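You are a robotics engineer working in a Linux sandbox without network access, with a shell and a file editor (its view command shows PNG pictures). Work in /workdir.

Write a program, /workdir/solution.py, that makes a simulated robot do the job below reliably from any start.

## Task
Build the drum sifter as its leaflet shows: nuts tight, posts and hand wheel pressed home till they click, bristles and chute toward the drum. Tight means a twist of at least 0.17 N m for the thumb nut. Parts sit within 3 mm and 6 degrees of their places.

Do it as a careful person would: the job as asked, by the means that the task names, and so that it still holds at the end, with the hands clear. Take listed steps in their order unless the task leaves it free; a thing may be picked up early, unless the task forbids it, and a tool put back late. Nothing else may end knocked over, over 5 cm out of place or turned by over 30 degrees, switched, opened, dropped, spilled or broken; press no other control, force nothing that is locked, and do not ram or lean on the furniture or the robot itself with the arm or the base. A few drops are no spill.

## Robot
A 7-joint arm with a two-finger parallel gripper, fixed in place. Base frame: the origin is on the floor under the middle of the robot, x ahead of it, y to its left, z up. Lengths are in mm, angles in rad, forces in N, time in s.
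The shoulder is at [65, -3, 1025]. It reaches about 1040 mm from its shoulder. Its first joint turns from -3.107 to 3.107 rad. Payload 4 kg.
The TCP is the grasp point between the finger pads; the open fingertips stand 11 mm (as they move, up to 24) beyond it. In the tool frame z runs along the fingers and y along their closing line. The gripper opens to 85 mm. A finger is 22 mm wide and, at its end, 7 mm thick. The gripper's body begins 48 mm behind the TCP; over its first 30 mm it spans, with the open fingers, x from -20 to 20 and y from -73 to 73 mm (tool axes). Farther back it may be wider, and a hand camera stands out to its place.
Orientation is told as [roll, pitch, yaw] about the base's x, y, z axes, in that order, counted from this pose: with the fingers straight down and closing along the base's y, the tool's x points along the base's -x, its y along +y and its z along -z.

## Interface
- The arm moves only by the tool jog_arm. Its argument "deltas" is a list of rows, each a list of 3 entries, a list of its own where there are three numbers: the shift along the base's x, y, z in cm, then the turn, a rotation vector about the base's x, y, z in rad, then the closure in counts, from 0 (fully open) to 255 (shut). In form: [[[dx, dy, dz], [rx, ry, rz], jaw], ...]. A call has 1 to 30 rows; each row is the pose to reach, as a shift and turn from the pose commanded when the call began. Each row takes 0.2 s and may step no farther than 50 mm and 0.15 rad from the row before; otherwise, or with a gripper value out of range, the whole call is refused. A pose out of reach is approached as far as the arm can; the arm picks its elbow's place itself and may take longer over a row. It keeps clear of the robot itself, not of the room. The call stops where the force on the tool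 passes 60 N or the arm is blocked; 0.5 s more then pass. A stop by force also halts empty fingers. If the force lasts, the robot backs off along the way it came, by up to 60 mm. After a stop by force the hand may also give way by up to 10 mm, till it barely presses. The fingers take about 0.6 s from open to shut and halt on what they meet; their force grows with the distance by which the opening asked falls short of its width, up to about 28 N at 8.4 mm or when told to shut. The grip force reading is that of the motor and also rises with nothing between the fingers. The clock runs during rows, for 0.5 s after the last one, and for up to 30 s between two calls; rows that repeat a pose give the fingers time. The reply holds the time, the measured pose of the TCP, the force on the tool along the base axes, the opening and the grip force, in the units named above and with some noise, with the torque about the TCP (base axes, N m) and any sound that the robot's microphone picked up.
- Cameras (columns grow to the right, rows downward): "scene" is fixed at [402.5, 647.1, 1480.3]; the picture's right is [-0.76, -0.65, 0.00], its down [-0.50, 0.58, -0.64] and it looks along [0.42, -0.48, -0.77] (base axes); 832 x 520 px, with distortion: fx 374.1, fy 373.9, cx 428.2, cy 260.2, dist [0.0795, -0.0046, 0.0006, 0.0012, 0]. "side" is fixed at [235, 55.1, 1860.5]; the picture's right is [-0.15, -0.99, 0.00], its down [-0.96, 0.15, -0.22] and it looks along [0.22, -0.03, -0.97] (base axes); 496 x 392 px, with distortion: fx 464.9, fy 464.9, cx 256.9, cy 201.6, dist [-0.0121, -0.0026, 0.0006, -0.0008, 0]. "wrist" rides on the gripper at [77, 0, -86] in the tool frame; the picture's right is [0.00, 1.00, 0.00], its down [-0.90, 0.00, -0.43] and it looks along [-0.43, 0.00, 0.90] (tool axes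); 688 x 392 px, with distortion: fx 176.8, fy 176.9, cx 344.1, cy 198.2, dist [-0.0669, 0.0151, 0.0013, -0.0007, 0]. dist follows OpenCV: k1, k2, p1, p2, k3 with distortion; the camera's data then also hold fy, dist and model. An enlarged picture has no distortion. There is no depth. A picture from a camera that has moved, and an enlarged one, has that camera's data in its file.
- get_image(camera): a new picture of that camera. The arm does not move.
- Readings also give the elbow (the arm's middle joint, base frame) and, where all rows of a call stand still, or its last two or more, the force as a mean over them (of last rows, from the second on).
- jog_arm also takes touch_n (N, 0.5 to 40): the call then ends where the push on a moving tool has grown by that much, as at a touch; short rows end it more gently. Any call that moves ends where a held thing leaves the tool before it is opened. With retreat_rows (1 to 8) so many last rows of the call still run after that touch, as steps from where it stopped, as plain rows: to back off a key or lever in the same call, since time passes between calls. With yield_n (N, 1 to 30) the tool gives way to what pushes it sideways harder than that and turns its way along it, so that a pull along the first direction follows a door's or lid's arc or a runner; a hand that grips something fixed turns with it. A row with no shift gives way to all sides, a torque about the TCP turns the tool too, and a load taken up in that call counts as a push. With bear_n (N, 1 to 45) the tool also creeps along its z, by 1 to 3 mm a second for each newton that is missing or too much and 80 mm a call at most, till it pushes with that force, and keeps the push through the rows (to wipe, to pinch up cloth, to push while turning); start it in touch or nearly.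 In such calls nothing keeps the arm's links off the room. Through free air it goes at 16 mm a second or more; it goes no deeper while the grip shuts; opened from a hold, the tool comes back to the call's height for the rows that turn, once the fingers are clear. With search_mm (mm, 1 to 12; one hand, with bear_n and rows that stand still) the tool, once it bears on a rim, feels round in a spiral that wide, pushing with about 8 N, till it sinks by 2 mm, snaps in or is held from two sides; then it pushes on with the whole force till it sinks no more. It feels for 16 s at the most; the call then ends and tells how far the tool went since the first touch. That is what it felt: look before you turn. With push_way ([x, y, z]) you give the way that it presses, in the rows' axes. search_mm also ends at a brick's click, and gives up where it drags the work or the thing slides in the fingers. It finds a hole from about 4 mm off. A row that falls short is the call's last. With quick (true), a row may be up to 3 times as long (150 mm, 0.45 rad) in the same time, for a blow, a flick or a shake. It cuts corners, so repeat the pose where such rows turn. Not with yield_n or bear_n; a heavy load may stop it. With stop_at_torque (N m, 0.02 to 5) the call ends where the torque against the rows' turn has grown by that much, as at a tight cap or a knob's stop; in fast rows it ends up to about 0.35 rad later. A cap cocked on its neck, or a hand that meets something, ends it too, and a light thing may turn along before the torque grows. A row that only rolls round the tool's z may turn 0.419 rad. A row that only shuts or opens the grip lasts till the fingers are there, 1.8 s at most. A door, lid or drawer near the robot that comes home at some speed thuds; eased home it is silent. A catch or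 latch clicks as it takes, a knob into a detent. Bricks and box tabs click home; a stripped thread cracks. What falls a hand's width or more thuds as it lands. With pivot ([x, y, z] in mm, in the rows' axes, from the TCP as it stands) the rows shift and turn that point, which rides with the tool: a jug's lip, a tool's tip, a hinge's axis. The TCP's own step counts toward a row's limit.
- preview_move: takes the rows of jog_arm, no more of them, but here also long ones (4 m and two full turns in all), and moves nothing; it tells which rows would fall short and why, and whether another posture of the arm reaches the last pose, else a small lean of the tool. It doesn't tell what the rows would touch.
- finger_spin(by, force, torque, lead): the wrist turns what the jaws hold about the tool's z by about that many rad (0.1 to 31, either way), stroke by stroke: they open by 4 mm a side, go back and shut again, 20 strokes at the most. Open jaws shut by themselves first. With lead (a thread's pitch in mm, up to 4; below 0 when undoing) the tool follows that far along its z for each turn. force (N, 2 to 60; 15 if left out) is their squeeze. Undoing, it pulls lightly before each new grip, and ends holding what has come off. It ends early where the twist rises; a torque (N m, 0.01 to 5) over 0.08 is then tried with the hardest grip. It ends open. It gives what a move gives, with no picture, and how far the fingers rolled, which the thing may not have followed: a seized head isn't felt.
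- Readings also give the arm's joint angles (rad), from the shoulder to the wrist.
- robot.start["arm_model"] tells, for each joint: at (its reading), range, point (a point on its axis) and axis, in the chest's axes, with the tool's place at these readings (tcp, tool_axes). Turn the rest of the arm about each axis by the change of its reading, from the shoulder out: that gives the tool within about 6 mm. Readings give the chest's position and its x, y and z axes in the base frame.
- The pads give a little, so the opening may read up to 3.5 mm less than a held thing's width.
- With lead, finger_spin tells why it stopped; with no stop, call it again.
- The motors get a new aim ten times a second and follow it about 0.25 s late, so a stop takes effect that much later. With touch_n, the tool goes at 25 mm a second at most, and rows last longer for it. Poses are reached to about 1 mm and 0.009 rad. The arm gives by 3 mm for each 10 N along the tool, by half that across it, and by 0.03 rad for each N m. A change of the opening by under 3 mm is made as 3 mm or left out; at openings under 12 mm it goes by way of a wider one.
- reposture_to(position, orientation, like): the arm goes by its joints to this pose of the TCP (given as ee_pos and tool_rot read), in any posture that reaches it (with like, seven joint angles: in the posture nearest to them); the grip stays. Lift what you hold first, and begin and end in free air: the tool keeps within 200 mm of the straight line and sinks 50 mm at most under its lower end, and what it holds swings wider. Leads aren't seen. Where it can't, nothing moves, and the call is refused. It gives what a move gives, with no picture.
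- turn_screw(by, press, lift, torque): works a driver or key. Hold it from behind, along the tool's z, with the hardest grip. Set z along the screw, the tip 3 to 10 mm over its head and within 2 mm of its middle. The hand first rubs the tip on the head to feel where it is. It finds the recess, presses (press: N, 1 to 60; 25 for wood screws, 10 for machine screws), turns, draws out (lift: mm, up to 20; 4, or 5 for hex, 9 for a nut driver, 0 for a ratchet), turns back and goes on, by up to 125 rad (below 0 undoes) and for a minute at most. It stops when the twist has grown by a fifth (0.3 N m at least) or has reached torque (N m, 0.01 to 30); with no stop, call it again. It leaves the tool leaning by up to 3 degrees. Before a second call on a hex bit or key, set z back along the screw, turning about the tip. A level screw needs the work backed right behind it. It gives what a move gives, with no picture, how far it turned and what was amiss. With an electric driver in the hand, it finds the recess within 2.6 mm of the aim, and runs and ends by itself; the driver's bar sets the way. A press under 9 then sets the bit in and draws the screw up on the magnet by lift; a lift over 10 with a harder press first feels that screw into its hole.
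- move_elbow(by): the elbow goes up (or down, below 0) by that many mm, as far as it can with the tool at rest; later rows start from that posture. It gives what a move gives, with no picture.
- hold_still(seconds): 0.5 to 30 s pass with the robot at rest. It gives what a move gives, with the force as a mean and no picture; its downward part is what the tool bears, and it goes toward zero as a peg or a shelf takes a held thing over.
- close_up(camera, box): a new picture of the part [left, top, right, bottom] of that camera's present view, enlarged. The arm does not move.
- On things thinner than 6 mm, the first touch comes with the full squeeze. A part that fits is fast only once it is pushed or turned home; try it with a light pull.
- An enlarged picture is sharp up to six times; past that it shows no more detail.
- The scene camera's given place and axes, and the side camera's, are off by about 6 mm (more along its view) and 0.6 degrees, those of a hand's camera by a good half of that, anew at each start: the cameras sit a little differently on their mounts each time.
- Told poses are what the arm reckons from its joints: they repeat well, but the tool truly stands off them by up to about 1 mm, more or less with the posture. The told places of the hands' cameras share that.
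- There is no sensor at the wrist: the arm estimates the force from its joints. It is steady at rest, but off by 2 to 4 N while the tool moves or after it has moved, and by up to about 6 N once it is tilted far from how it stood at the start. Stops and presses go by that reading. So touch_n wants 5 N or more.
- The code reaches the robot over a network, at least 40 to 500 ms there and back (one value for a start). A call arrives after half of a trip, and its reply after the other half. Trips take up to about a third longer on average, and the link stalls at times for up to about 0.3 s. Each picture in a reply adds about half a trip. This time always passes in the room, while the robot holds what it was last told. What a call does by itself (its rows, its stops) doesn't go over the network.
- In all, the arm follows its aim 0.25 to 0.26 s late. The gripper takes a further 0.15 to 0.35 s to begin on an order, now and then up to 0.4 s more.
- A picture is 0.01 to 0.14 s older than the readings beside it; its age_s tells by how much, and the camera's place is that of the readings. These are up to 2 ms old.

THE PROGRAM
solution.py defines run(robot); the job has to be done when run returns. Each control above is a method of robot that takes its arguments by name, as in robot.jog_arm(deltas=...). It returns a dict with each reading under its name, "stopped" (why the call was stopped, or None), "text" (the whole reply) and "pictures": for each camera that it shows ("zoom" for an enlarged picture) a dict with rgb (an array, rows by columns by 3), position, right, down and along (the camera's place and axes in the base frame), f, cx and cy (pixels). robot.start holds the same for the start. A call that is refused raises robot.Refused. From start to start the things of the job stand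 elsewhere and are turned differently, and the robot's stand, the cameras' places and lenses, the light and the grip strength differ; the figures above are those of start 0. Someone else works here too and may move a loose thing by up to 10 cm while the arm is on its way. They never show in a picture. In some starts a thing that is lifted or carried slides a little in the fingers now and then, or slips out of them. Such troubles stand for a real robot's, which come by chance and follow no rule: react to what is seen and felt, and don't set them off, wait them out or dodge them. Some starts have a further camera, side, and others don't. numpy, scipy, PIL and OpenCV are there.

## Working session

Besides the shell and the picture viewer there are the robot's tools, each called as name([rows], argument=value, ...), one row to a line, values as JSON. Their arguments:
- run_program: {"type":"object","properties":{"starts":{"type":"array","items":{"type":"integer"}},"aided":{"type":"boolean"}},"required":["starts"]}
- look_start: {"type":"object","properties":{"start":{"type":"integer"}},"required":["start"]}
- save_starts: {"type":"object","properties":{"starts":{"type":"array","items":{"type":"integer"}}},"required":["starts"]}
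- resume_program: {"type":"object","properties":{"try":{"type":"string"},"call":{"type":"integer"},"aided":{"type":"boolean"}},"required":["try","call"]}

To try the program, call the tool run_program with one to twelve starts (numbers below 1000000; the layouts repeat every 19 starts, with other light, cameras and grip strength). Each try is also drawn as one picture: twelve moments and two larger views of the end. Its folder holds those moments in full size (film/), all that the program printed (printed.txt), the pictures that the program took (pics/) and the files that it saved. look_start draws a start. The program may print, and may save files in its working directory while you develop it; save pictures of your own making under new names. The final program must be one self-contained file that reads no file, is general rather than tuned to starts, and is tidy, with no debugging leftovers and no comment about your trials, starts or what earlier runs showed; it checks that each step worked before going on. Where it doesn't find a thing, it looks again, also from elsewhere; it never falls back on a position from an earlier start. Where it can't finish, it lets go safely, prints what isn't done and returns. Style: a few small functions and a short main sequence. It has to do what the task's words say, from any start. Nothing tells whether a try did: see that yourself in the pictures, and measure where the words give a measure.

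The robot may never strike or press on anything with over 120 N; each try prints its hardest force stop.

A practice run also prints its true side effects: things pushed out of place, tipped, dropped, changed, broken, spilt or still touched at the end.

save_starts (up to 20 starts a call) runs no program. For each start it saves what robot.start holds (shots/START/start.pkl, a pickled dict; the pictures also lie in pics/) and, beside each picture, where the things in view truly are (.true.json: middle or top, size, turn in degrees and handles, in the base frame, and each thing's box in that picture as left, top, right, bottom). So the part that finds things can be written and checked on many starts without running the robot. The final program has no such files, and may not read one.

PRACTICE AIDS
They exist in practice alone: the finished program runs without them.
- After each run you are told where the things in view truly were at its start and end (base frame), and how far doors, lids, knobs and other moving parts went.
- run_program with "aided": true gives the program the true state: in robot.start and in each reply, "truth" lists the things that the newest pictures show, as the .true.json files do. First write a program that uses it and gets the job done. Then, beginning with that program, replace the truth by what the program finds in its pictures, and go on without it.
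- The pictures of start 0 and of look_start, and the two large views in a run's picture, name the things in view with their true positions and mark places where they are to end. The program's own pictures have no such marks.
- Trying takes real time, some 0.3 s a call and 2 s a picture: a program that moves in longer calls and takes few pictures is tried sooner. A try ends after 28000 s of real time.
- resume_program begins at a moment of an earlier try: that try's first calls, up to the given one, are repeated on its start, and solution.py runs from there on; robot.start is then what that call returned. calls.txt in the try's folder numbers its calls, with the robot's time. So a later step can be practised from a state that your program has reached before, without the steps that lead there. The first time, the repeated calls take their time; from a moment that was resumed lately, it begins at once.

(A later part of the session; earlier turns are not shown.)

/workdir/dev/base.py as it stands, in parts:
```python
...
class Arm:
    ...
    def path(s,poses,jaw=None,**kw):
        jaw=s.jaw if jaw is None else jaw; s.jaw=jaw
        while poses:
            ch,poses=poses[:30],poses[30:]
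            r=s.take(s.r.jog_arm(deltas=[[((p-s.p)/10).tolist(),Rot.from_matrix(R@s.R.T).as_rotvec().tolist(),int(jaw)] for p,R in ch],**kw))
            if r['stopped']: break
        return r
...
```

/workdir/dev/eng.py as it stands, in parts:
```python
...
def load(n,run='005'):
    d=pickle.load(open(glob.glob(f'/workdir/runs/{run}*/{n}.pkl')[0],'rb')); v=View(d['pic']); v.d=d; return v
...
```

run_program(starts=[400,401,402,403,404,405,406])

```text
start 400: the program ran to its end; ended at 1867 s after 631 calls; force stops 0; side effects: none; picture: runs/045_start400/film.png
truly, at the start (base frame, mm): long catch pan middle [360.0, 275.0, 755.0], turned -90.0 degrees; short catch pan middle [371.0, 136.0, 755.0], turned -178.0 degrees; drum stand middle [555.0, 555.0, 799.0], turned -90.0 degrees; axle keeper middle [643.0, 657.0, 746.0], turned -109.0 degrees; drum stand middle [555.0, 505.0, 799.0], turned -90.0 degrees; axle keeper middle [535.0, 647.0, 746.0], turned 139.0 degrees; mesh drum middle [356.0, -77.0, 802.0], turned 180.0 degrees; drum brush middle [457.0, -55.0, 756.0], turned 92.0 degrees; feed hopper middle [330.0, 437.0, 787.0], turned 8.0 degrees; thumb nut middle [396.0, 383.0, 750.0], turned 157.0 degrees; thumb nut middle [423.0, 457.0, 756.0], turned 36.0 degrees; thumb nut middle [737.0, 504.0, 747.0], turned -140.0 degrees; thumb nut middle [486.0, 442.0, 756.0], turned -122.0 degrees; hand wheel middle [715.0, -75.0, 752.0], turned 180.0 degrees; metal post middle [608.0, -5.0, 824.0], turned -90.0 degrees; metal post middle [608.0, -55.0, 824.0], turned -90.0 degrees
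truly, at the end (base frame, mm): long catch pan middle [524.0, 231.0, 773.0], turned -90.0 degrees; short catch pan middle [524.0, 125.0, 773.0], turned -90.0 degrees; drum stand middle [524.0, 315.0, 808.0], turned -90.0 degrees; axle keeper middle [524.0, 315.0, 864.0], turned 90.0 degrees; drum stand middle [525.0, 75.0, 808.0], turned -90.0 degrees; axle keeper middle [524.0, 74.0, 864.0], turned 90.0 degrees; mesh drum middle [524.0, 185.0, 852.0], turned -180.0 degrees; drum brush middle [579.0, 196.0, 905.0], turned -90.0 degrees; feed hopper middle [524.0, 302.0, 907.0], turned -90.0 degrees; thumb nut middle [498.0, 75.0, 877.0], turned -74.0 degrees; thumb nut middle [497.0, 315.0, 877.0], turned 12.0 degrees; thumb nut middle [552.0, 75.0, 877.0], turned -102.0 degrees; thumb nut middle [551.0, 315.0, 877.0], turned -140.0 degrees; hand wheel middle [525.0, 42.0, 852.0], turned 0.0 degrees; metal post middle [592.0, 255.0, 833.0], turned -157.0 degrees; metal post middle [593.0, 135.0, 833.0], turned -139.0 degrees

start 401: the program ran to its end; ended at 2279 s after 651 calls; force stops 0; side effects: none; picture: runs/045_start401/film.png
truly, at the start (base frame, mm): long catch pan middle [173.0, 364.0, 755.0], turned -148.0 degrees; short catch pan middle [298.0, 292.0, 755.0], turned -39.0 degrees; drum stand middle [141.0, 714.0, 799.0], turned -45.0 degrees; axle keeper middle [224.0, 809.0, 746.0], turned -109.0 degrees; drum stand middle [177.0, 679.0, 799.0], turned -45.0 degrees; axle keeper middle [327.0, 766.0, 746.0], turned 85.0 degrees; mesh drum middle [436.0, 102.0, 802.0], turned -144.0 degrees; drum brush middle [626.0, 161.0, 758.0], turned 163.0 degrees; feed hopper middle [67.0, 480.0, 787.0], turned 44.0 degrees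; thumb nut middle [26.0, 725.0, 747.0], turned 150.0 degrees; thumb nut middle [119.0, 562.0, 756.0], turned 111.0 degrees; thumb nut middle [-30.0, 583.0, 747.0], turned 3.0 degrees; thumb nut middle [204.0, 252.0, 747.0], turned 165.0 degrees; hand wheel middle [738.0, 388.0, 752.0], turned 168.0 degrees; metal post middle [552.0, 338.0, 824.0], turned -43.0 degrees; metal post middle [589.0, 304.0, 824.0], turned -43.0 degrees
truly, at the end (base frame, mm): long catch pan middle [350.0, 464.0, 773.0], turned 135.0 degrees; short catch pan middle [425.0, 389.0, 773.0], turned 135.0 degrees; drum stand middle [290.0, 523.0, 808.0], turned -45.0 degrees; axle keeper middle [290.0, 524.0, 864.0], turned 135.0 degrees; drum stand middle [459.0, 354.0, 808.0], turned -45.0 degrees; axle keeper middle [460.0, 353.0, 864.0], turned -45.0 degrees; mesh drum middle [383.0, 430.0, 852.0], turned -135.0 degrees; drum brush middle [413.0, 477.0, 905.0], turned -45.0 degrees; feed hopper middle [300.0, 515.0, 907.0], turned -45.0 degrees; thumb nut middle [441.0, 335.0, 877.0], turned 141.0 degrees; thumb nut middle [309.0, 543.0, 877.0], turned 94.0 degrees; thumb nut middle [271.0, 504.0, 877.0], turned -16.0 degrees; thumb nut middle [479.0, 373.0, 877.0], turned 135.0 degrees; hand wheel middle [483.0, 329.0, 852.0], turned 45.0 degrees; metal post middle [466.0, 444.0, 833.0], turned 51.0 degrees; metal post middle [333.0, 566.0, 833.0], turned -109.0 degrees

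start 402: the program ran to its end; ended at 2027 s after 694 calls; force stops 0; side effects: dr post2 on the floor; picture: runs/045_start402/film.png
truly, at the start (base frame, mm): long catch pan middle [384.0, 230.0, 755.0], turned 128.0 degrees; short catch pan middle [392.0, 93.0, 755.0], turned -97.0 degrees; drum stand middle [605.0, 505.0, 799.0], turned -90.0 degrees; axle keeper middle [420.0, 579.0, 746.0], turned 1.0 degrees; drum stand middle [605.0, 455.0, 799.0], turned -90.0 degrees; axle keeper middle [606.0, 384.0, 755.0], turned -157.0 degrees; mesh drum middle [376.0, -145.0, 802.0], turned 180.0 degrees; drum brush middle [559.0, -103.0, 758.0], turned -88.0 degrees; feed hopper middle [397.0, 402.0, 787.0], turned -2.0 degrees; thumb nut middle [784.0, 458.0, 747.0], turned 146.0 degrees; thumb nut middle [725.0, 418.0, 747.0], turned 113.0 degrees; thumb nut middle [534.0, 449.0, 756.0], turned 81.0 degrees; thumb nut middle [328.0, 399.0, 747.0], turned 114.0 degrees; hand wheel middle [747.0, -289.0, 752.0], turned 38.0 degrees; metal post middle [663.0, -48.0, 824.0], turned -88.0 degrees; metal post middle [665.0, -98.0, 824.0], turned -88.0 degrees
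truly, at the end (base frame, mm): long catch pan middle [574.0, 181.0, 774.0], turned -90.0 degrees; short catch pan middle [574.0, 74.0, 773.0], turned -90.0 degrees; drum stand middle [575.0, 266.0, 808.0], turned -90.0 degrees; axle keeper middle [575.0, 25.0, 864.0], turned -90.0 degrees; drum stand middle [576.0, 25.0, 808.0], turned -90.0 degrees; axle keeper middle [576.0, 265.0, 864.0], turned 90.0 degrees; mesh drum middle [576.0, 134.0, 852.0], turned -180.0 degrees; drum brush middle [559.0, -103.0, 758.0], turned -88.0 degrees; feed hopper middle [397.0, 402.0, 787.0], turned -2.0 degrees; thumb nut middle [602.0, 25.0, 877.0], turned -103.0 degrees; thumb nut middle [548.0, 25.0, 877.0], turned 138.0 degrees; thumb nut middle [548.0, 265.0, 877.0], turned 73.0 degrees; thumb nut middle [602.0, 265.0, 877.0], turned 91.0 degrees; hand wheel middle [576.0, -8.0, 852.0], turned -180.0 degrees; metal post middle [663.0, -48.0, 824.0], turned -88.0 degrees; metal post middle [665.0, -98.0, 824.0], turned -88.0 degrees
Not done: the post and all after it.

start 403: the program ran to its end; ended at 1958 s after 647 calls; force stops 0; side effects: none; picture: runs/045_start403/film.png
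truly, at the start (base frame, mm): long catch pan middle [404.0, 204.0, 755.0], turned -89.0 degrees; short catch pan middle [389.0, 82.0, 755.0], turned -89.0 degrees; drum stand middle [606.0, 488.0, 799.0], turned -93.0 degrees; axle keeper middle [710.0, 462.0, 746.0], turned -157.0 degrees; drum stand middle [604.0, 439.0, 799.0], turned -93.0 degrees; axle keeper middle [487.0, 380.0, 755.0], turned 171.0 degrees; mesh drum middle [375.0, -143.0, 802.0], turned -179.0 degrees; drum brush middle [552.0, -101.0, 758.0], turned -90.0 degrees; feed hopper middle [375.0, 431.0, 787.0], turned 14.0 degrees; thumb nut middle [457.0, 532.0, 751.0], turned 28.0 degrees; thumb nut middle [549.0, 394.0, 756.0], turned -128.0 degrees; thumb nut middle [526.0, 452.0, 756.0], turned -27.0 degrees; thumb nut middle [625.0, 552.0, 747.0], turned -124.0 degrees; hand wheel middle [820.0, -162.0, 752.0], turned 172.0 degrees; metal post middle [658.0, -49.0, 824.0], turned -90.0 degrees; metal post middle [658.0, -99.0, 824.0], turned -90.0 degrees
truly, at the end (base frame, mm): long catch pan middle [575.0, 181.0, 773.0], turned 91.0 degrees; short catch pan middle [576.0, 74.0, 773.0], turned 90.0 degrees; drum stand middle [574.0, 265.0, 808.0], turned -90.0 degrees; axle keeper middle [575.0, 265.0, 864.0], turned 90.0 degrees; drum stand middle [574.0, 24.0, 808.0], turned -90.0 degrees; axle keeper middle [575.0, 24.0, 864.0], turned -90.0 degrees; mesh drum middle [575.0, 135.0, 852.0], turned 0.0 degrees; drum brush middle [629.0, 145.0, 905.0], turned -90.0 degrees; feed hopper middle [574.0, 252.0, 907.0], turned -90.0 degrees; thumb nut middle [602.0, 25.0, 877.0], turned 164.0 degrees; thumb nut middle [548.0, 265.0, 877.0], turned -155.0 degrees; thumb nut middle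 [602.0, 265.0, 877.0], turned -52.0 degrees; thumb nut middle [548.0, 25.0, 877.0], turned -105.0 degrees; hand wheel middle [575.0, -8.0, 852.0], turned 0.0 degrees; metal post middle [643.0, 85.0, 833.0], turned -132.0 degrees; metal post middle [515.0, 265.0, 833.0], turned -139.0 degrees

start 404: the program ran to its end; ended at 1986 s after 627 calls; force stops 0; side effects: none; picture: runs/045_start404/film.png
truly, at the start (base frame, mm): long catch pan middle [356.0, 91.0, 755.0], turned 173.0 degrees; short catch pan middle [365.0, -56.0, 755.0], turned -76.0 degrees; drum stand middle [544.0, 342.0, 799.0], turned -93.0 degrees; axle keeper middle [590.0, 459.0, 746.0], turned -63.0 degrees; drum stand middle [541.0, 292.0, 799.0], turned -93.0 degrees; axle keeper middle [443.0, 332.0, 755.0], turned 72.0 degrees; mesh drum middle [344.0, -281.0, 802.0], turned -176.0 degrees; drum brush middle [497.0, -278.0, 758.0], turned -91.0 degrees; feed hopper middle [284.0, 306.0, 784.0], turned -157.0 degrees; thumb nut middle [363.0, 445.0, 747.0], turned 130.0 degrees; thumb nut middle [502.0, 463.0, 747.0], turned -130.0 degrees; thumb nut middle [708.0, 424.0, 747.0], turned 137.0 degrees; thumb nut middle [489.0, 414.0, 747.0], turned 161.0 degrees; hand wheel middle [684.0, -182.0, 752.0], turned 102.0 degrees; metal post middle [603.0, -228.0, 824.0], turned -91.0 degrees; metal post middle [603.0, -278.0, 824.0], turned -91.0 degrees
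truly, at the end (base frame, mm): long catch pan middle [525.0, 30.0, 773.0], turned 90.0 degrees; short catch pan middle [525.0, -75.0, 773.0], turned 90.0 degrees; drum stand middle [525.0, 116.0, 808.0], turned -90.0 degrees; axle keeper middle [525.0, 116.0, 864.0], turned -90.0 degrees; drum stand middle [525.0, -125.0, 808.0], turned -90.0 degrees; axle keeper middle [526.0, -125.0, 864.0], turned 90.0 degrees; mesh drum middle [525.0, -15.0, 852.0], turned 180.0 degrees; drum brush middle [579.0, -5.0, 905.0], turned -90.0 degrees; feed hopper middle [526.0, 103.0, 907.0], turned -89.0 degrees; thumb nut middle [552.0, -125.0, 877.0], turned 96.0 degrees; thumb nut middle [552.0, 115.0, 877.0], turned -155.0 degrees; thumb nut middle [498.0, -125.0, 877.0], turned 159.0 degrees; thumb nut middle [498.0, 115.0, 877.0], turned 144.0 degrees; hand wheel middle [525.0, -158.0, 852.0], turned 0.0 degrees; metal post middle [585.0, 115.0, 833.0], turned -17.0 degrees; metal post middle [465.0, 115.0, 833.0], turned -119.0 degrees

start 405: the program ran to its end; ended at 1898 s after 637 calls; force stops 0; side effects: none; picture: runs/045_start405/film.png
truly, at the start (base frame, mm): long catch pan middle [350.0, 176.0, 755.0], turned -97.0 degrees; short catch pan middle [346.0, 42.0, 755.0], turned -98.0 degrees; drum stand middle [555.0, 455.0, 799.0], turned -90.0 degrees; axle keeper middle [390.0, 526.0, 746.0], turned -90.0 degrees; drum stand middle [555.0, 405.0, 799.0], turned -90.0 degrees; axle keeper middle [440.0, 298.0, 755.0], turned 2.0 degrees; mesh drum middle [310.0, -184.0, 802.0], turned -179.0 degrees; drum brush middle [510.0, -152.0, 758.0], turned -88.0 degrees; feed hopper middle [278.0, 364.0, 763.0], turned -65.0 degrees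; thumb nut middle [655.0, 351.0, 747.0], turned -143.0 degrees; thumb nut middle [641.0, 222.0, 747.0], turned 70.0 degrees; thumb nut middle [687.0, 402.0, 747.0], turned -128.0 degrees; thumb nut middle [337.0, 481.0, 747.0], turned -166.0 degrees; hand wheel middle [451.0, -276.0, 752.0], turned 143.0 degrees; metal post middle [614.0, -98.0, 824.0], turned -88.0 degrees; metal post middle [616.0, -148.0, 824.0], turned -88.0 degrees
truly, at the end (base frame, mm): long catch pan middle [525.0, 131.0, 773.0], turned -89.0 degrees; short catch pan middle [524.0, 24.0, 773.0], turned -89.0 degrees; drum stand middle [524.0, 215.0, 808.0], turned -90.0 degrees; axle keeper middle [525.0, -25.0, 864.0], turned -90.0 degrees; drum stand middle [524.0, -25.0, 808.0], turned -90.0 degrees; axle keeper middle [524.0, 215.0, 864.0], turned -90.0 degrees; mesh drum middle [524.0, 84.0, 852.0], turned -180.0 degrees; drum brush middle [579.0, 96.0, 905.0], turned -90.0 degrees; feed hopper middle [524.0, 202.0, 907.0], turned -90.0 degrees; thumb nut middle [498.0, 215.0, 877.0], turned -161.0 degrees; thumb nut middle [498.0, -25.0, 877.0], turned 46.0 degrees; thumb nut middle [552.0, -25.0, 877.0], turned -74.0 degrees; thumb nut middle [552.0, 215.0, 877.0], turned 165.0 degrees; hand wheel middle [524.0, -58.0, 852.0], turned -180.0 degrees; metal post middle [593.0, 35.0, 833.0], turned 11.0 degrees; metal post middle [585.0, 215.0, 833.0], turned -29.0 degrees

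start 406: the program ran to its end; ended at 1864 s after 593 calls; force stops 0; side effects: none; picture: runs/045_start406/film.png
truly, at the start (base frame, mm): long catch pan middle [364.0, 189.0, 755.0], turned -86.0 degrees; short catch pan middle [317.0, 34.0, 755.0], turned 120.0 degrees; drum stand middle [555.0, 455.0, 799.0], turned -90.0 degrees; axle keeper middle [447.0, 396.0, 755.0], turned -85.0 degrees; drum stand middle [555.0, 405.0, 799.0], turned -90.0 degrees; axle keeper middle [409.0, 530.0, 746.0], turned -119.0 degrees; mesh drum middle [349.0, -195.0, 802.0], turned 178.0 degrees; drum brush middle [717.0, -339.0, 749.0], turned 169.0 degrees; feed hopper middle [302.0, 357.0, 762.0], turned 2.0 degrees; thumb nut middle [510.0, 297.0, 756.0], turned 170.0 degrees; thumb nut middle [697.0, 351.0, 747.0], turned 1.0 degrees; thumb nut middle [641.0, 335.0, 747.0], turned -133.0 degrees; thumb nut middle [644.0, 32.0, 747.0], turned 113.0 degrees; hand wheel middle [760.0, -195.0, 752.0], turned 166.0 degrees; metal post middle [608.0, -105.0, 824.0], turned -90.0 degrees; metal post middle [608.0, -155.0, 824.0], turned -90.0 degrees
truly, at the end (base frame, mm): long catch pan middle [525.0, 132.0, 773.0], turned -91.0 degrees; short catch pan middle [523.0, 24.0, 773.0], turned -91.0 degrees; drum stand middle [525.0, 215.0, 808.0], turned -90.0 degrees; axle keeper middle [524.0, 215.0, 864.0], turned -90.0 degrees; drum stand middle [524.0, -25.0, 808.0], turned -90.0 degrees; axle keeper middle [524.0, -26.0, 864.0], turned 90.0 degrees; mesh drum middle [525.0, 85.0, 852.0], turned 180.0 degrees; drum brush middle [578.0, 95.0, 905.0], turned -90.0 degrees; feed hopper middle [524.0, 202.0, 907.0], turned -90.0 degrees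; thumb nut middle [551.0, -25.0, 877.0], turned 132.0 degrees; thumb nut middle [552.0, 215.0, 877.0], turned -19.0 degrees; thumb nut middle [498.0, 215.0, 877.0], turned -167.0 degrees; thumb nut middle [497.0, -25.0, 877.0], turned 90.0 degrees; hand wheel middle [524.0, -58.0, 852.0], turned 0.0 degrees; metal post middle [592.0, 34.0, 833.0], turned -139.0 degrees; metal post middle [585.0, 214.0, 833.0], turned -32.0 degrees
```

```bash
cd /workdir; for s in 400 401 402 403 404 405 406; do echo "== $s"; cat runs/045_start$s/printed.txt; done; tail -130 runs/045_start402/calls.txt | cut -c1-170 | awk '{printf "%s | ", $0} END {print ""}' | cut -c1-5000; cat dev/rp.py
```

```text
== 400
== 401
== 402
Not done: the post and all after it.
== 403
== 404
== 405
== 406
565 1821.0 s jog_arm | 566 1821.1 s close_up | 567 1822.9 s jog_arm | 568 1823.0 s close_up | 569 1824.8 s jog_arm | 570 1824.9 s close_up | 571 1839.5 s jog_arm | 572 1842.3 s jog_arm | 573 1842.5 s close_up | 574 1846.3 s jog_arm | 575 1846.5 s close_up | 576 1850.2 s jog_arm | 577 1856.6 s jog_arm | 578 1856.8 s close_up | 579 1859.5 s jog_arm | 580 1859.7 s close_up | 581 1861.6 s jog_arm | 582 1861.8 s close_up | 583 1863.8 s jog_arm | 584 1864.0 s close_up | 585 1865.7 s jog_arm | 586 1865.9 s close_up | 587 1866.9 s move_elbow | 588 1868.9 s jog_arm | 589 1869.1 s close_up | 590 1870.1 s move_elbow | 591 1872.8 s jog_arm | 592 1872.9 s close_up | 593 1874.7 s move_elbow | 594 1876.5 s jog_arm | 595 1876.7 s close_up | 596 1877.7 s move_elbow | 597 1883.8 s jog_arm | 598 1884.0 s close_up | 599 1885.0 s move_elbow | 600 1886.7 s jog_arm | 601 1886.9 s close_up | 602 1888.6 s jog_arm | 603 1889.0 s close_up | 604 1890.7 s jog_arm | 605 1890.9 s close_up | 606 1892.6 s jog_arm | 607 1892.8 s close_up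 | 608 1894.5 s jog_arm | 609 1894.7 s close_up | 610 1896.4 s jog_arm | 611 1896.5 s close_up | 612 1898.3 s jog_arm | 613 1898.5 s close_up | 614 1900.2 s jog_arm | 615 1900.4 s close_up | 616 1902.1 s jog_arm | 617 1902.3 s close_up | 618 1904.0 s jog_arm | 619 1904.2 s close_up | 620 1905.9 s jog_arm | 621 1906.0 s close_up | 622 1907.8 s jog_arm | 623 1908.0 s close_up | 624 1909.7 s jog_arm | 625 1909.9 s close_up | 626 1911.7 s jog_arm | 627 1911.8 s close_up | 628 1913.6 s jog_arm | 629 1913.8 s close_up | 630 1929.0 s jog_arm | 631 1931.6 s jog_arm | 632 1931.8 s close_up | 633 1934.6 s jog_arm | 634 1934.7 s close_up | 635 1938.4 s jog_arm | 636 1945.6 s jog_arm | 637 1945.8 s close_up | 638 1947.9 s jog_arm | 639 1948.0 s close_up | 640 1949.9 s jog_arm | 641 1950.0 s close_up | 642 1952.0 s jog_arm | 643 1952.1 s close_up | 644 1954.1 s jog_arm | 645 1954.2 s close_up | 646 1955.2 s move_elbow | 647 1957.1 s jog_arm | 648 1957.3 s close_up | 649 1958.3 s move_elbow | 650 1960.2 s jog_arm | 651 1960.3 s close_up | 652 1962.0 s move_elbow | 653 1963.8 s jog_arm | 654 1964.0 s close_up | 655 1966.2 s move_elbow | 656 1972.3 s jog_arm | 657 1972.5 s close_up | 658 1975.0 s jog_arm | 659 1975.1 s close_up | 660 1976.8 s jog_arm | 661 1977.0 s close_up | 662 1978.7 s jog_arm | 663 1978.9 s close_up | 664 1980.6 s jog_arm | 665 1980.8 s close_up | 666 1982.5 s jog_arm | 667 1982.7 s close_up | 668 1984.4 s jog_arm | 669 1984.6 s close_up | 670 1986.3 s jog_arm | 671 1986.5 s close_up | 672 1988.2 s jog_arm | 673 1988.4 s close_up | 674 1989.8 s move_elbow | 675 1991.5 s jog_arm | 676 1991.6 s close_up | 677 1993.5 s jog_arm | 678 1993.7 s close_up | 679 1995.4 s jog_arm | 680 1995.5 s close_up | 681 1997.3 s jog_arm | 682 1997.5 s close_up | 683 1998.9 s move_elbow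 | 684 2001.3 s jog_arm | 685 2001.4 s close_up | 686 2003.2 s jog_arm | 687 2003.3 s close_up | 688 2005.2 s jog_arm | 689 2005.6 s close_up | 690 2020.3 s jog_arm | 691 2020.5 s close_up | 692 2023.9 s jog_arm | 693 2024.0 s close_up | 694 2027.1 s jog_arm | 
# replay helpers for runs of the final build
from lib import *
from PIL import Image
def pic(run,k):
    d=json.load(open(f'/workdir/runs/{run}/pics/{k:03d}_zoom.json')); d['rgb']=np.array(Image.open(f'/workdir/runs/{run}/pics/{k:03d}_zoom.png').convert('RGB')); return d
def zooms(run): return sorted(int(os.path.basename(f)[:3]) for f in glob.glob(f'/workdir/runs/{run}/pics/*_zoom.png'))
def bench_of(run):
    f=f'/workdir/runs/{run}/bench.pkl'
    ks=zooms(run); P=[pic(run,k) for k in ks[:24]]; b=Bench(None); b.wood=wood_of(P)
    if os.path.exists(f):
        b.mount,b.base.pose,b.leaflet.pose=pickle.load(open(f,'rb')); b.table=b.base.pose[2,3]; return b,P
    views=[View(p,np.eye(4),b.wood) for p in P]
    base,score=find(BASE,views,np.arange(690,800,10),lambda poses:poses[:,2,2]>0)
    views=[v for v in views if v.bares(BASE,base[None])[0]]
    b.mount,b.base.pose=calibrate(base,views,[]); b.table=b.base.pose[2,3]
    b.leaflet.pose=find(LEAFLET,[b.view(p,b.leaflet) for p in P],[b.table+3],lambda poses:(norm(place_of(poses)-place_of(base),axis=1)<400)&(poses[:,:3,1]@base[:3,1]>0.95))[0]
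    close=[b.view(pic(run,k),b.base) for k in ks[24:30]]
    b.mount,b.base.pose=calibrate(b.base.pose,close+views[::3],[]); b.table=b.base.pose[2,3]
    pickle.dump((b.mount,b.base.pose,b.leaflet.pose),open(f,'wb'))
    return b,P
```

View /workdir/runs/045_start402/film.png

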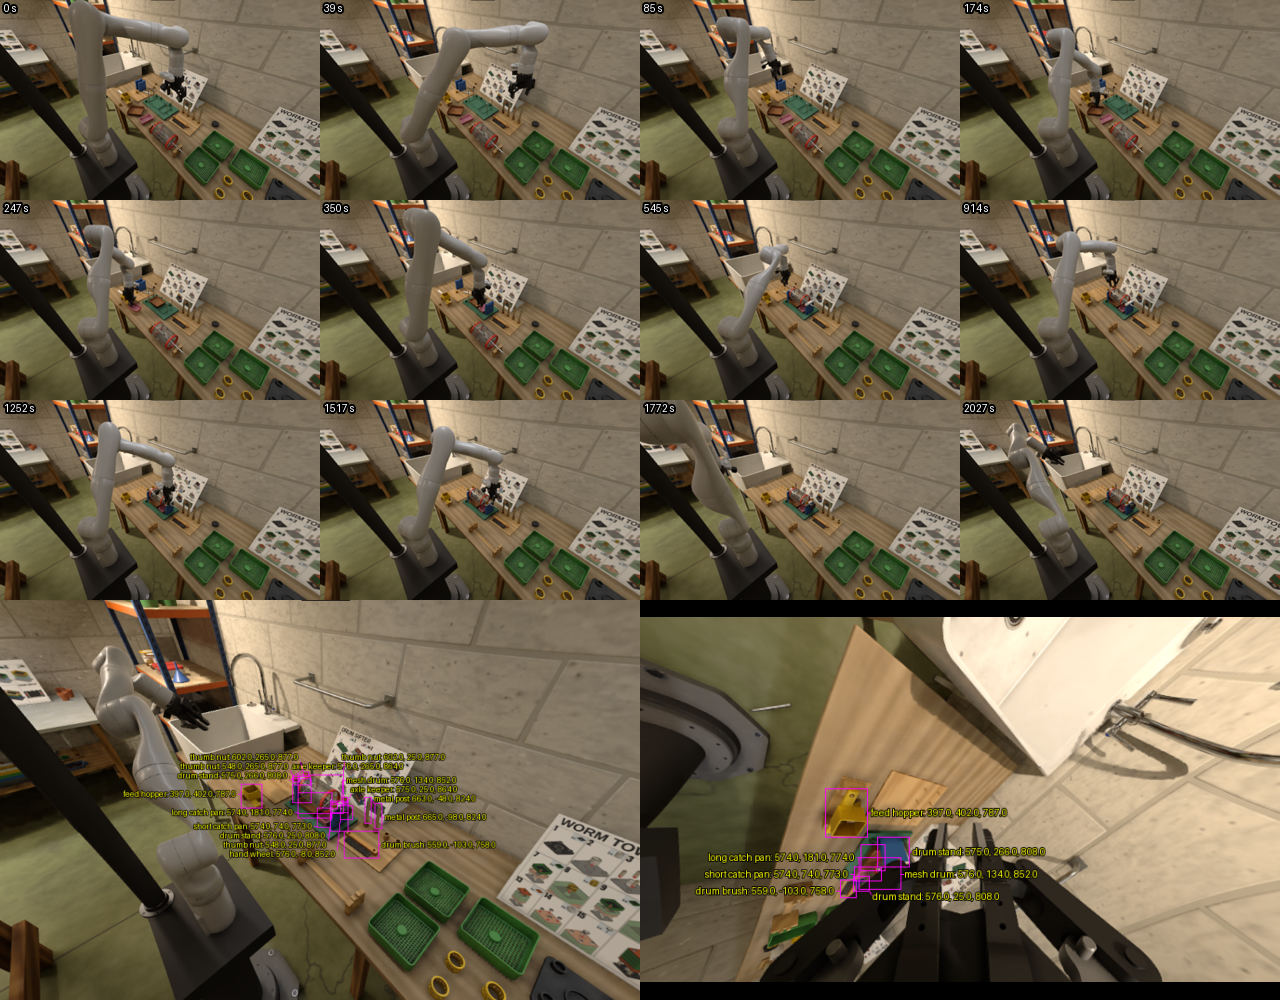

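```bash
cd /workdir && awk '$2>1470 && $2<1680' runs/045_start402/calls.txt | awk '{printf "%s:%s:%s ", $1,$2,substr($4,1,1)} END {print ""}'; python3 - <<'E'
import json,glob,os
R='runs/045_start402'
calls=[l.split() for l in open(R+'/calls.txt')]
cu=[c for c in calls if c[3]=='close_up']
fs=sorted(glob.glob(R+'/pics/*_zoom.json'))
print(len(cu),len(fs))
for c,f in zip(cu,fs):
    if 1470<float(c[1])<1680:
        d=json.load(open(f)); print(c[0],c[1],os.path.basename(f),[round(x) for x in d['position']],round(d['f']))
E
```

```text
416:1514.3:f 417:1515.1:j 418:1516.5:m 419:1517.3:j 420:1563.8:f 421:1565.2:j 422:1566.7:j 423:1568.3:m 424:1572.8:j 425:1572.9:c 426:1576.1:j 427:1576.3:c 428:1579.6:j 429:1585.3:j 430:1585.5:c 431:1588.7:j 432:1590.5:j 433:1592.3:j 434:1594.3:j 435:1597.4:m 436:1605.0:j 437:1605.1:c 438:1605.4:c 439:1607.2:j 440:1607.3:c 441:1607.6:c 442:1609.1:j 443:1612.0:j 444:1615.0:j 445:1616.2:j 446:1617.5:j 447:1619.2:j 448:1620.7:j 449:1622.1:m 450:1625.9:j 451:1626.0:c 452:1627.5:m 453:1632.0:j 454:1632.1:c 455:1635.3:j 456:1638.8:j 457:1639.0:c 458:1642.2:j 459:1643.8:j 460:1645.1:j 461:1647.5:j 462:1649.0:m 463:1656.6:j 464:1658.2:j 465:1658.4:c 466:1658.7:c 467:1660.6:j 468:1660.7:c 469:1661.0:c 470:1662.7:j 471:1666.9:j 472:1668.2:j 473:1669.4:j 474:1670.7:j 475:1671.9:j 476:1673.2:j 477:1675.2:j 478:1676.8:j 
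237 237
425 1572.9 477_zoom.json [751, -294, 943] 578
427 1576.3 479_zoom.json [670, -385, 896] 578
430 1585.5 482_zoom.json [723, -313, 957] 638
437 1605.1 490_zoom.json [576, -166, 884] 271
438 1605.4 491_zoom.json [576, -166, 884] 462
440 1607.3 493_zoom.json [576, -167, 868] 270
441 1607.6 494_zoom.json [576, -167, 868] 462
451 1626.0 504_zoom.json [657, -182, 1012] 272
454 1632.1 507_zoom.json [575, -293, 955] 308
457 1639.0 510_zoom.json [681, -271, 1033] 365
465 1658.4 518_zoom.json [710, 248, 1000] 271
466 1658.7 519_zoom.json [710, 248, 1000] 271
468 1660.7 521_zoom.json [709, 248, 985] 271
469 1661.0 522_zoom.json [709, 248, 985] 270
```

```bash
cd /workdir && python3 - <<'E'
import json,glob,os,cv2,numpy as np
R='runs/045_start402'
calls=[l.split() for l in open(R+'/calls.txt')]
cu=[c for c in calls if c[3]=='close_up']
fs=sorted(glob.glob(R+'/pics/*_zoom.json'))
ims=[]
for c,f in zip(cu,fs):
    if 1620<float(c[1])<1770 and len(ims)<16:
        d=json.load(open(f)); print(c[0],c[1],os.path.basename(f),[round(x) for x in d['position']],round(d['f']))
        i=cv2.resize(cv2.imread(f[:-4]+'png'),(374,213),interpolation=cv2.INTER_AREA); cv2.putText(i,c[0]+' '+c[1],(3,15),0,0.5,(0,255,255),1); ims.append(i)
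cv2.imwrite('pics/a.png',np.vstack([np.hstack(ims[i:i+4]) for i in range(0,16,4)]))
E
awk '$2>1676 && $2<1760' runs/045_start402/calls.txt | awk '{printf "%s:%s:%s ", $1,$2,substr($4,1,1)} END {print ""}'
```

```text
451 1626.0 504_zoom.json [657, -182, 1012] 272
454 1632.1 507_zoom.json [575, -293, 955] 308
457 1639.0 510_zoom.json [681, -271, 1033] 365
465 1658.4 518_zoom.json [710, 248, 1000] 271
466 1658.7 519_zoom.json [710, 248, 1000] 271
468 1660.7 521_zoom.json [709, 248, 985] 271
469 1661.0 522_zoom.json [709, 248, 985] 270
480 1681.8 534_zoom.json [657, -131, 1012] 272
482 1685.9 536_zoom.json [641, -249, 979] 272
486 1696.1 540_zoom.json [647, -220, 1032] 367
495 1715.9 549_zoom.json [469, 81, 1002] 272
497 1719.9 551_zoom.json [428, 212, 970] 272
499 1724.7 553_zoom.json [376, 188, 1124] 272
501 1728.5 555_zoom.json [456, -66, 1095] 270
504 1734.2 558_zoom.json [628, 109, 1095] 270
506 1739.3 560_zoom.json [641, -57, 985] 272
478:1676.8:j 479:1681.6:j 480:1681.8:c 481:1685.8:j 482:1685.9:c 483:1689.3:j 484:1690.5:m 485:1696.0:j 486:1696.1:c 487:1699.3:j 488:1701.0:j 489:1702.2:j 490:1704.7:j 491:1710.1:j 492:1711.4:j 493:1712.8:j 494:1715.8:j 495:1715.9:c 496:1719.8:j 497:1719.9:c 498:1724.5:j 499:1724.7:c 500:1728.3:j 501:1728.5:c 502:1729.5:m 503:1734.1:j 504:1734.2:c 505:1739.2:j 506:1739.3:c 507:1742.7:j 508:1742.9:c 509:1747.9:j 510:1748.0:c 511:1751.9:j 512:1752.0:c 513:1757.1:j 514:1757.3:c 
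```

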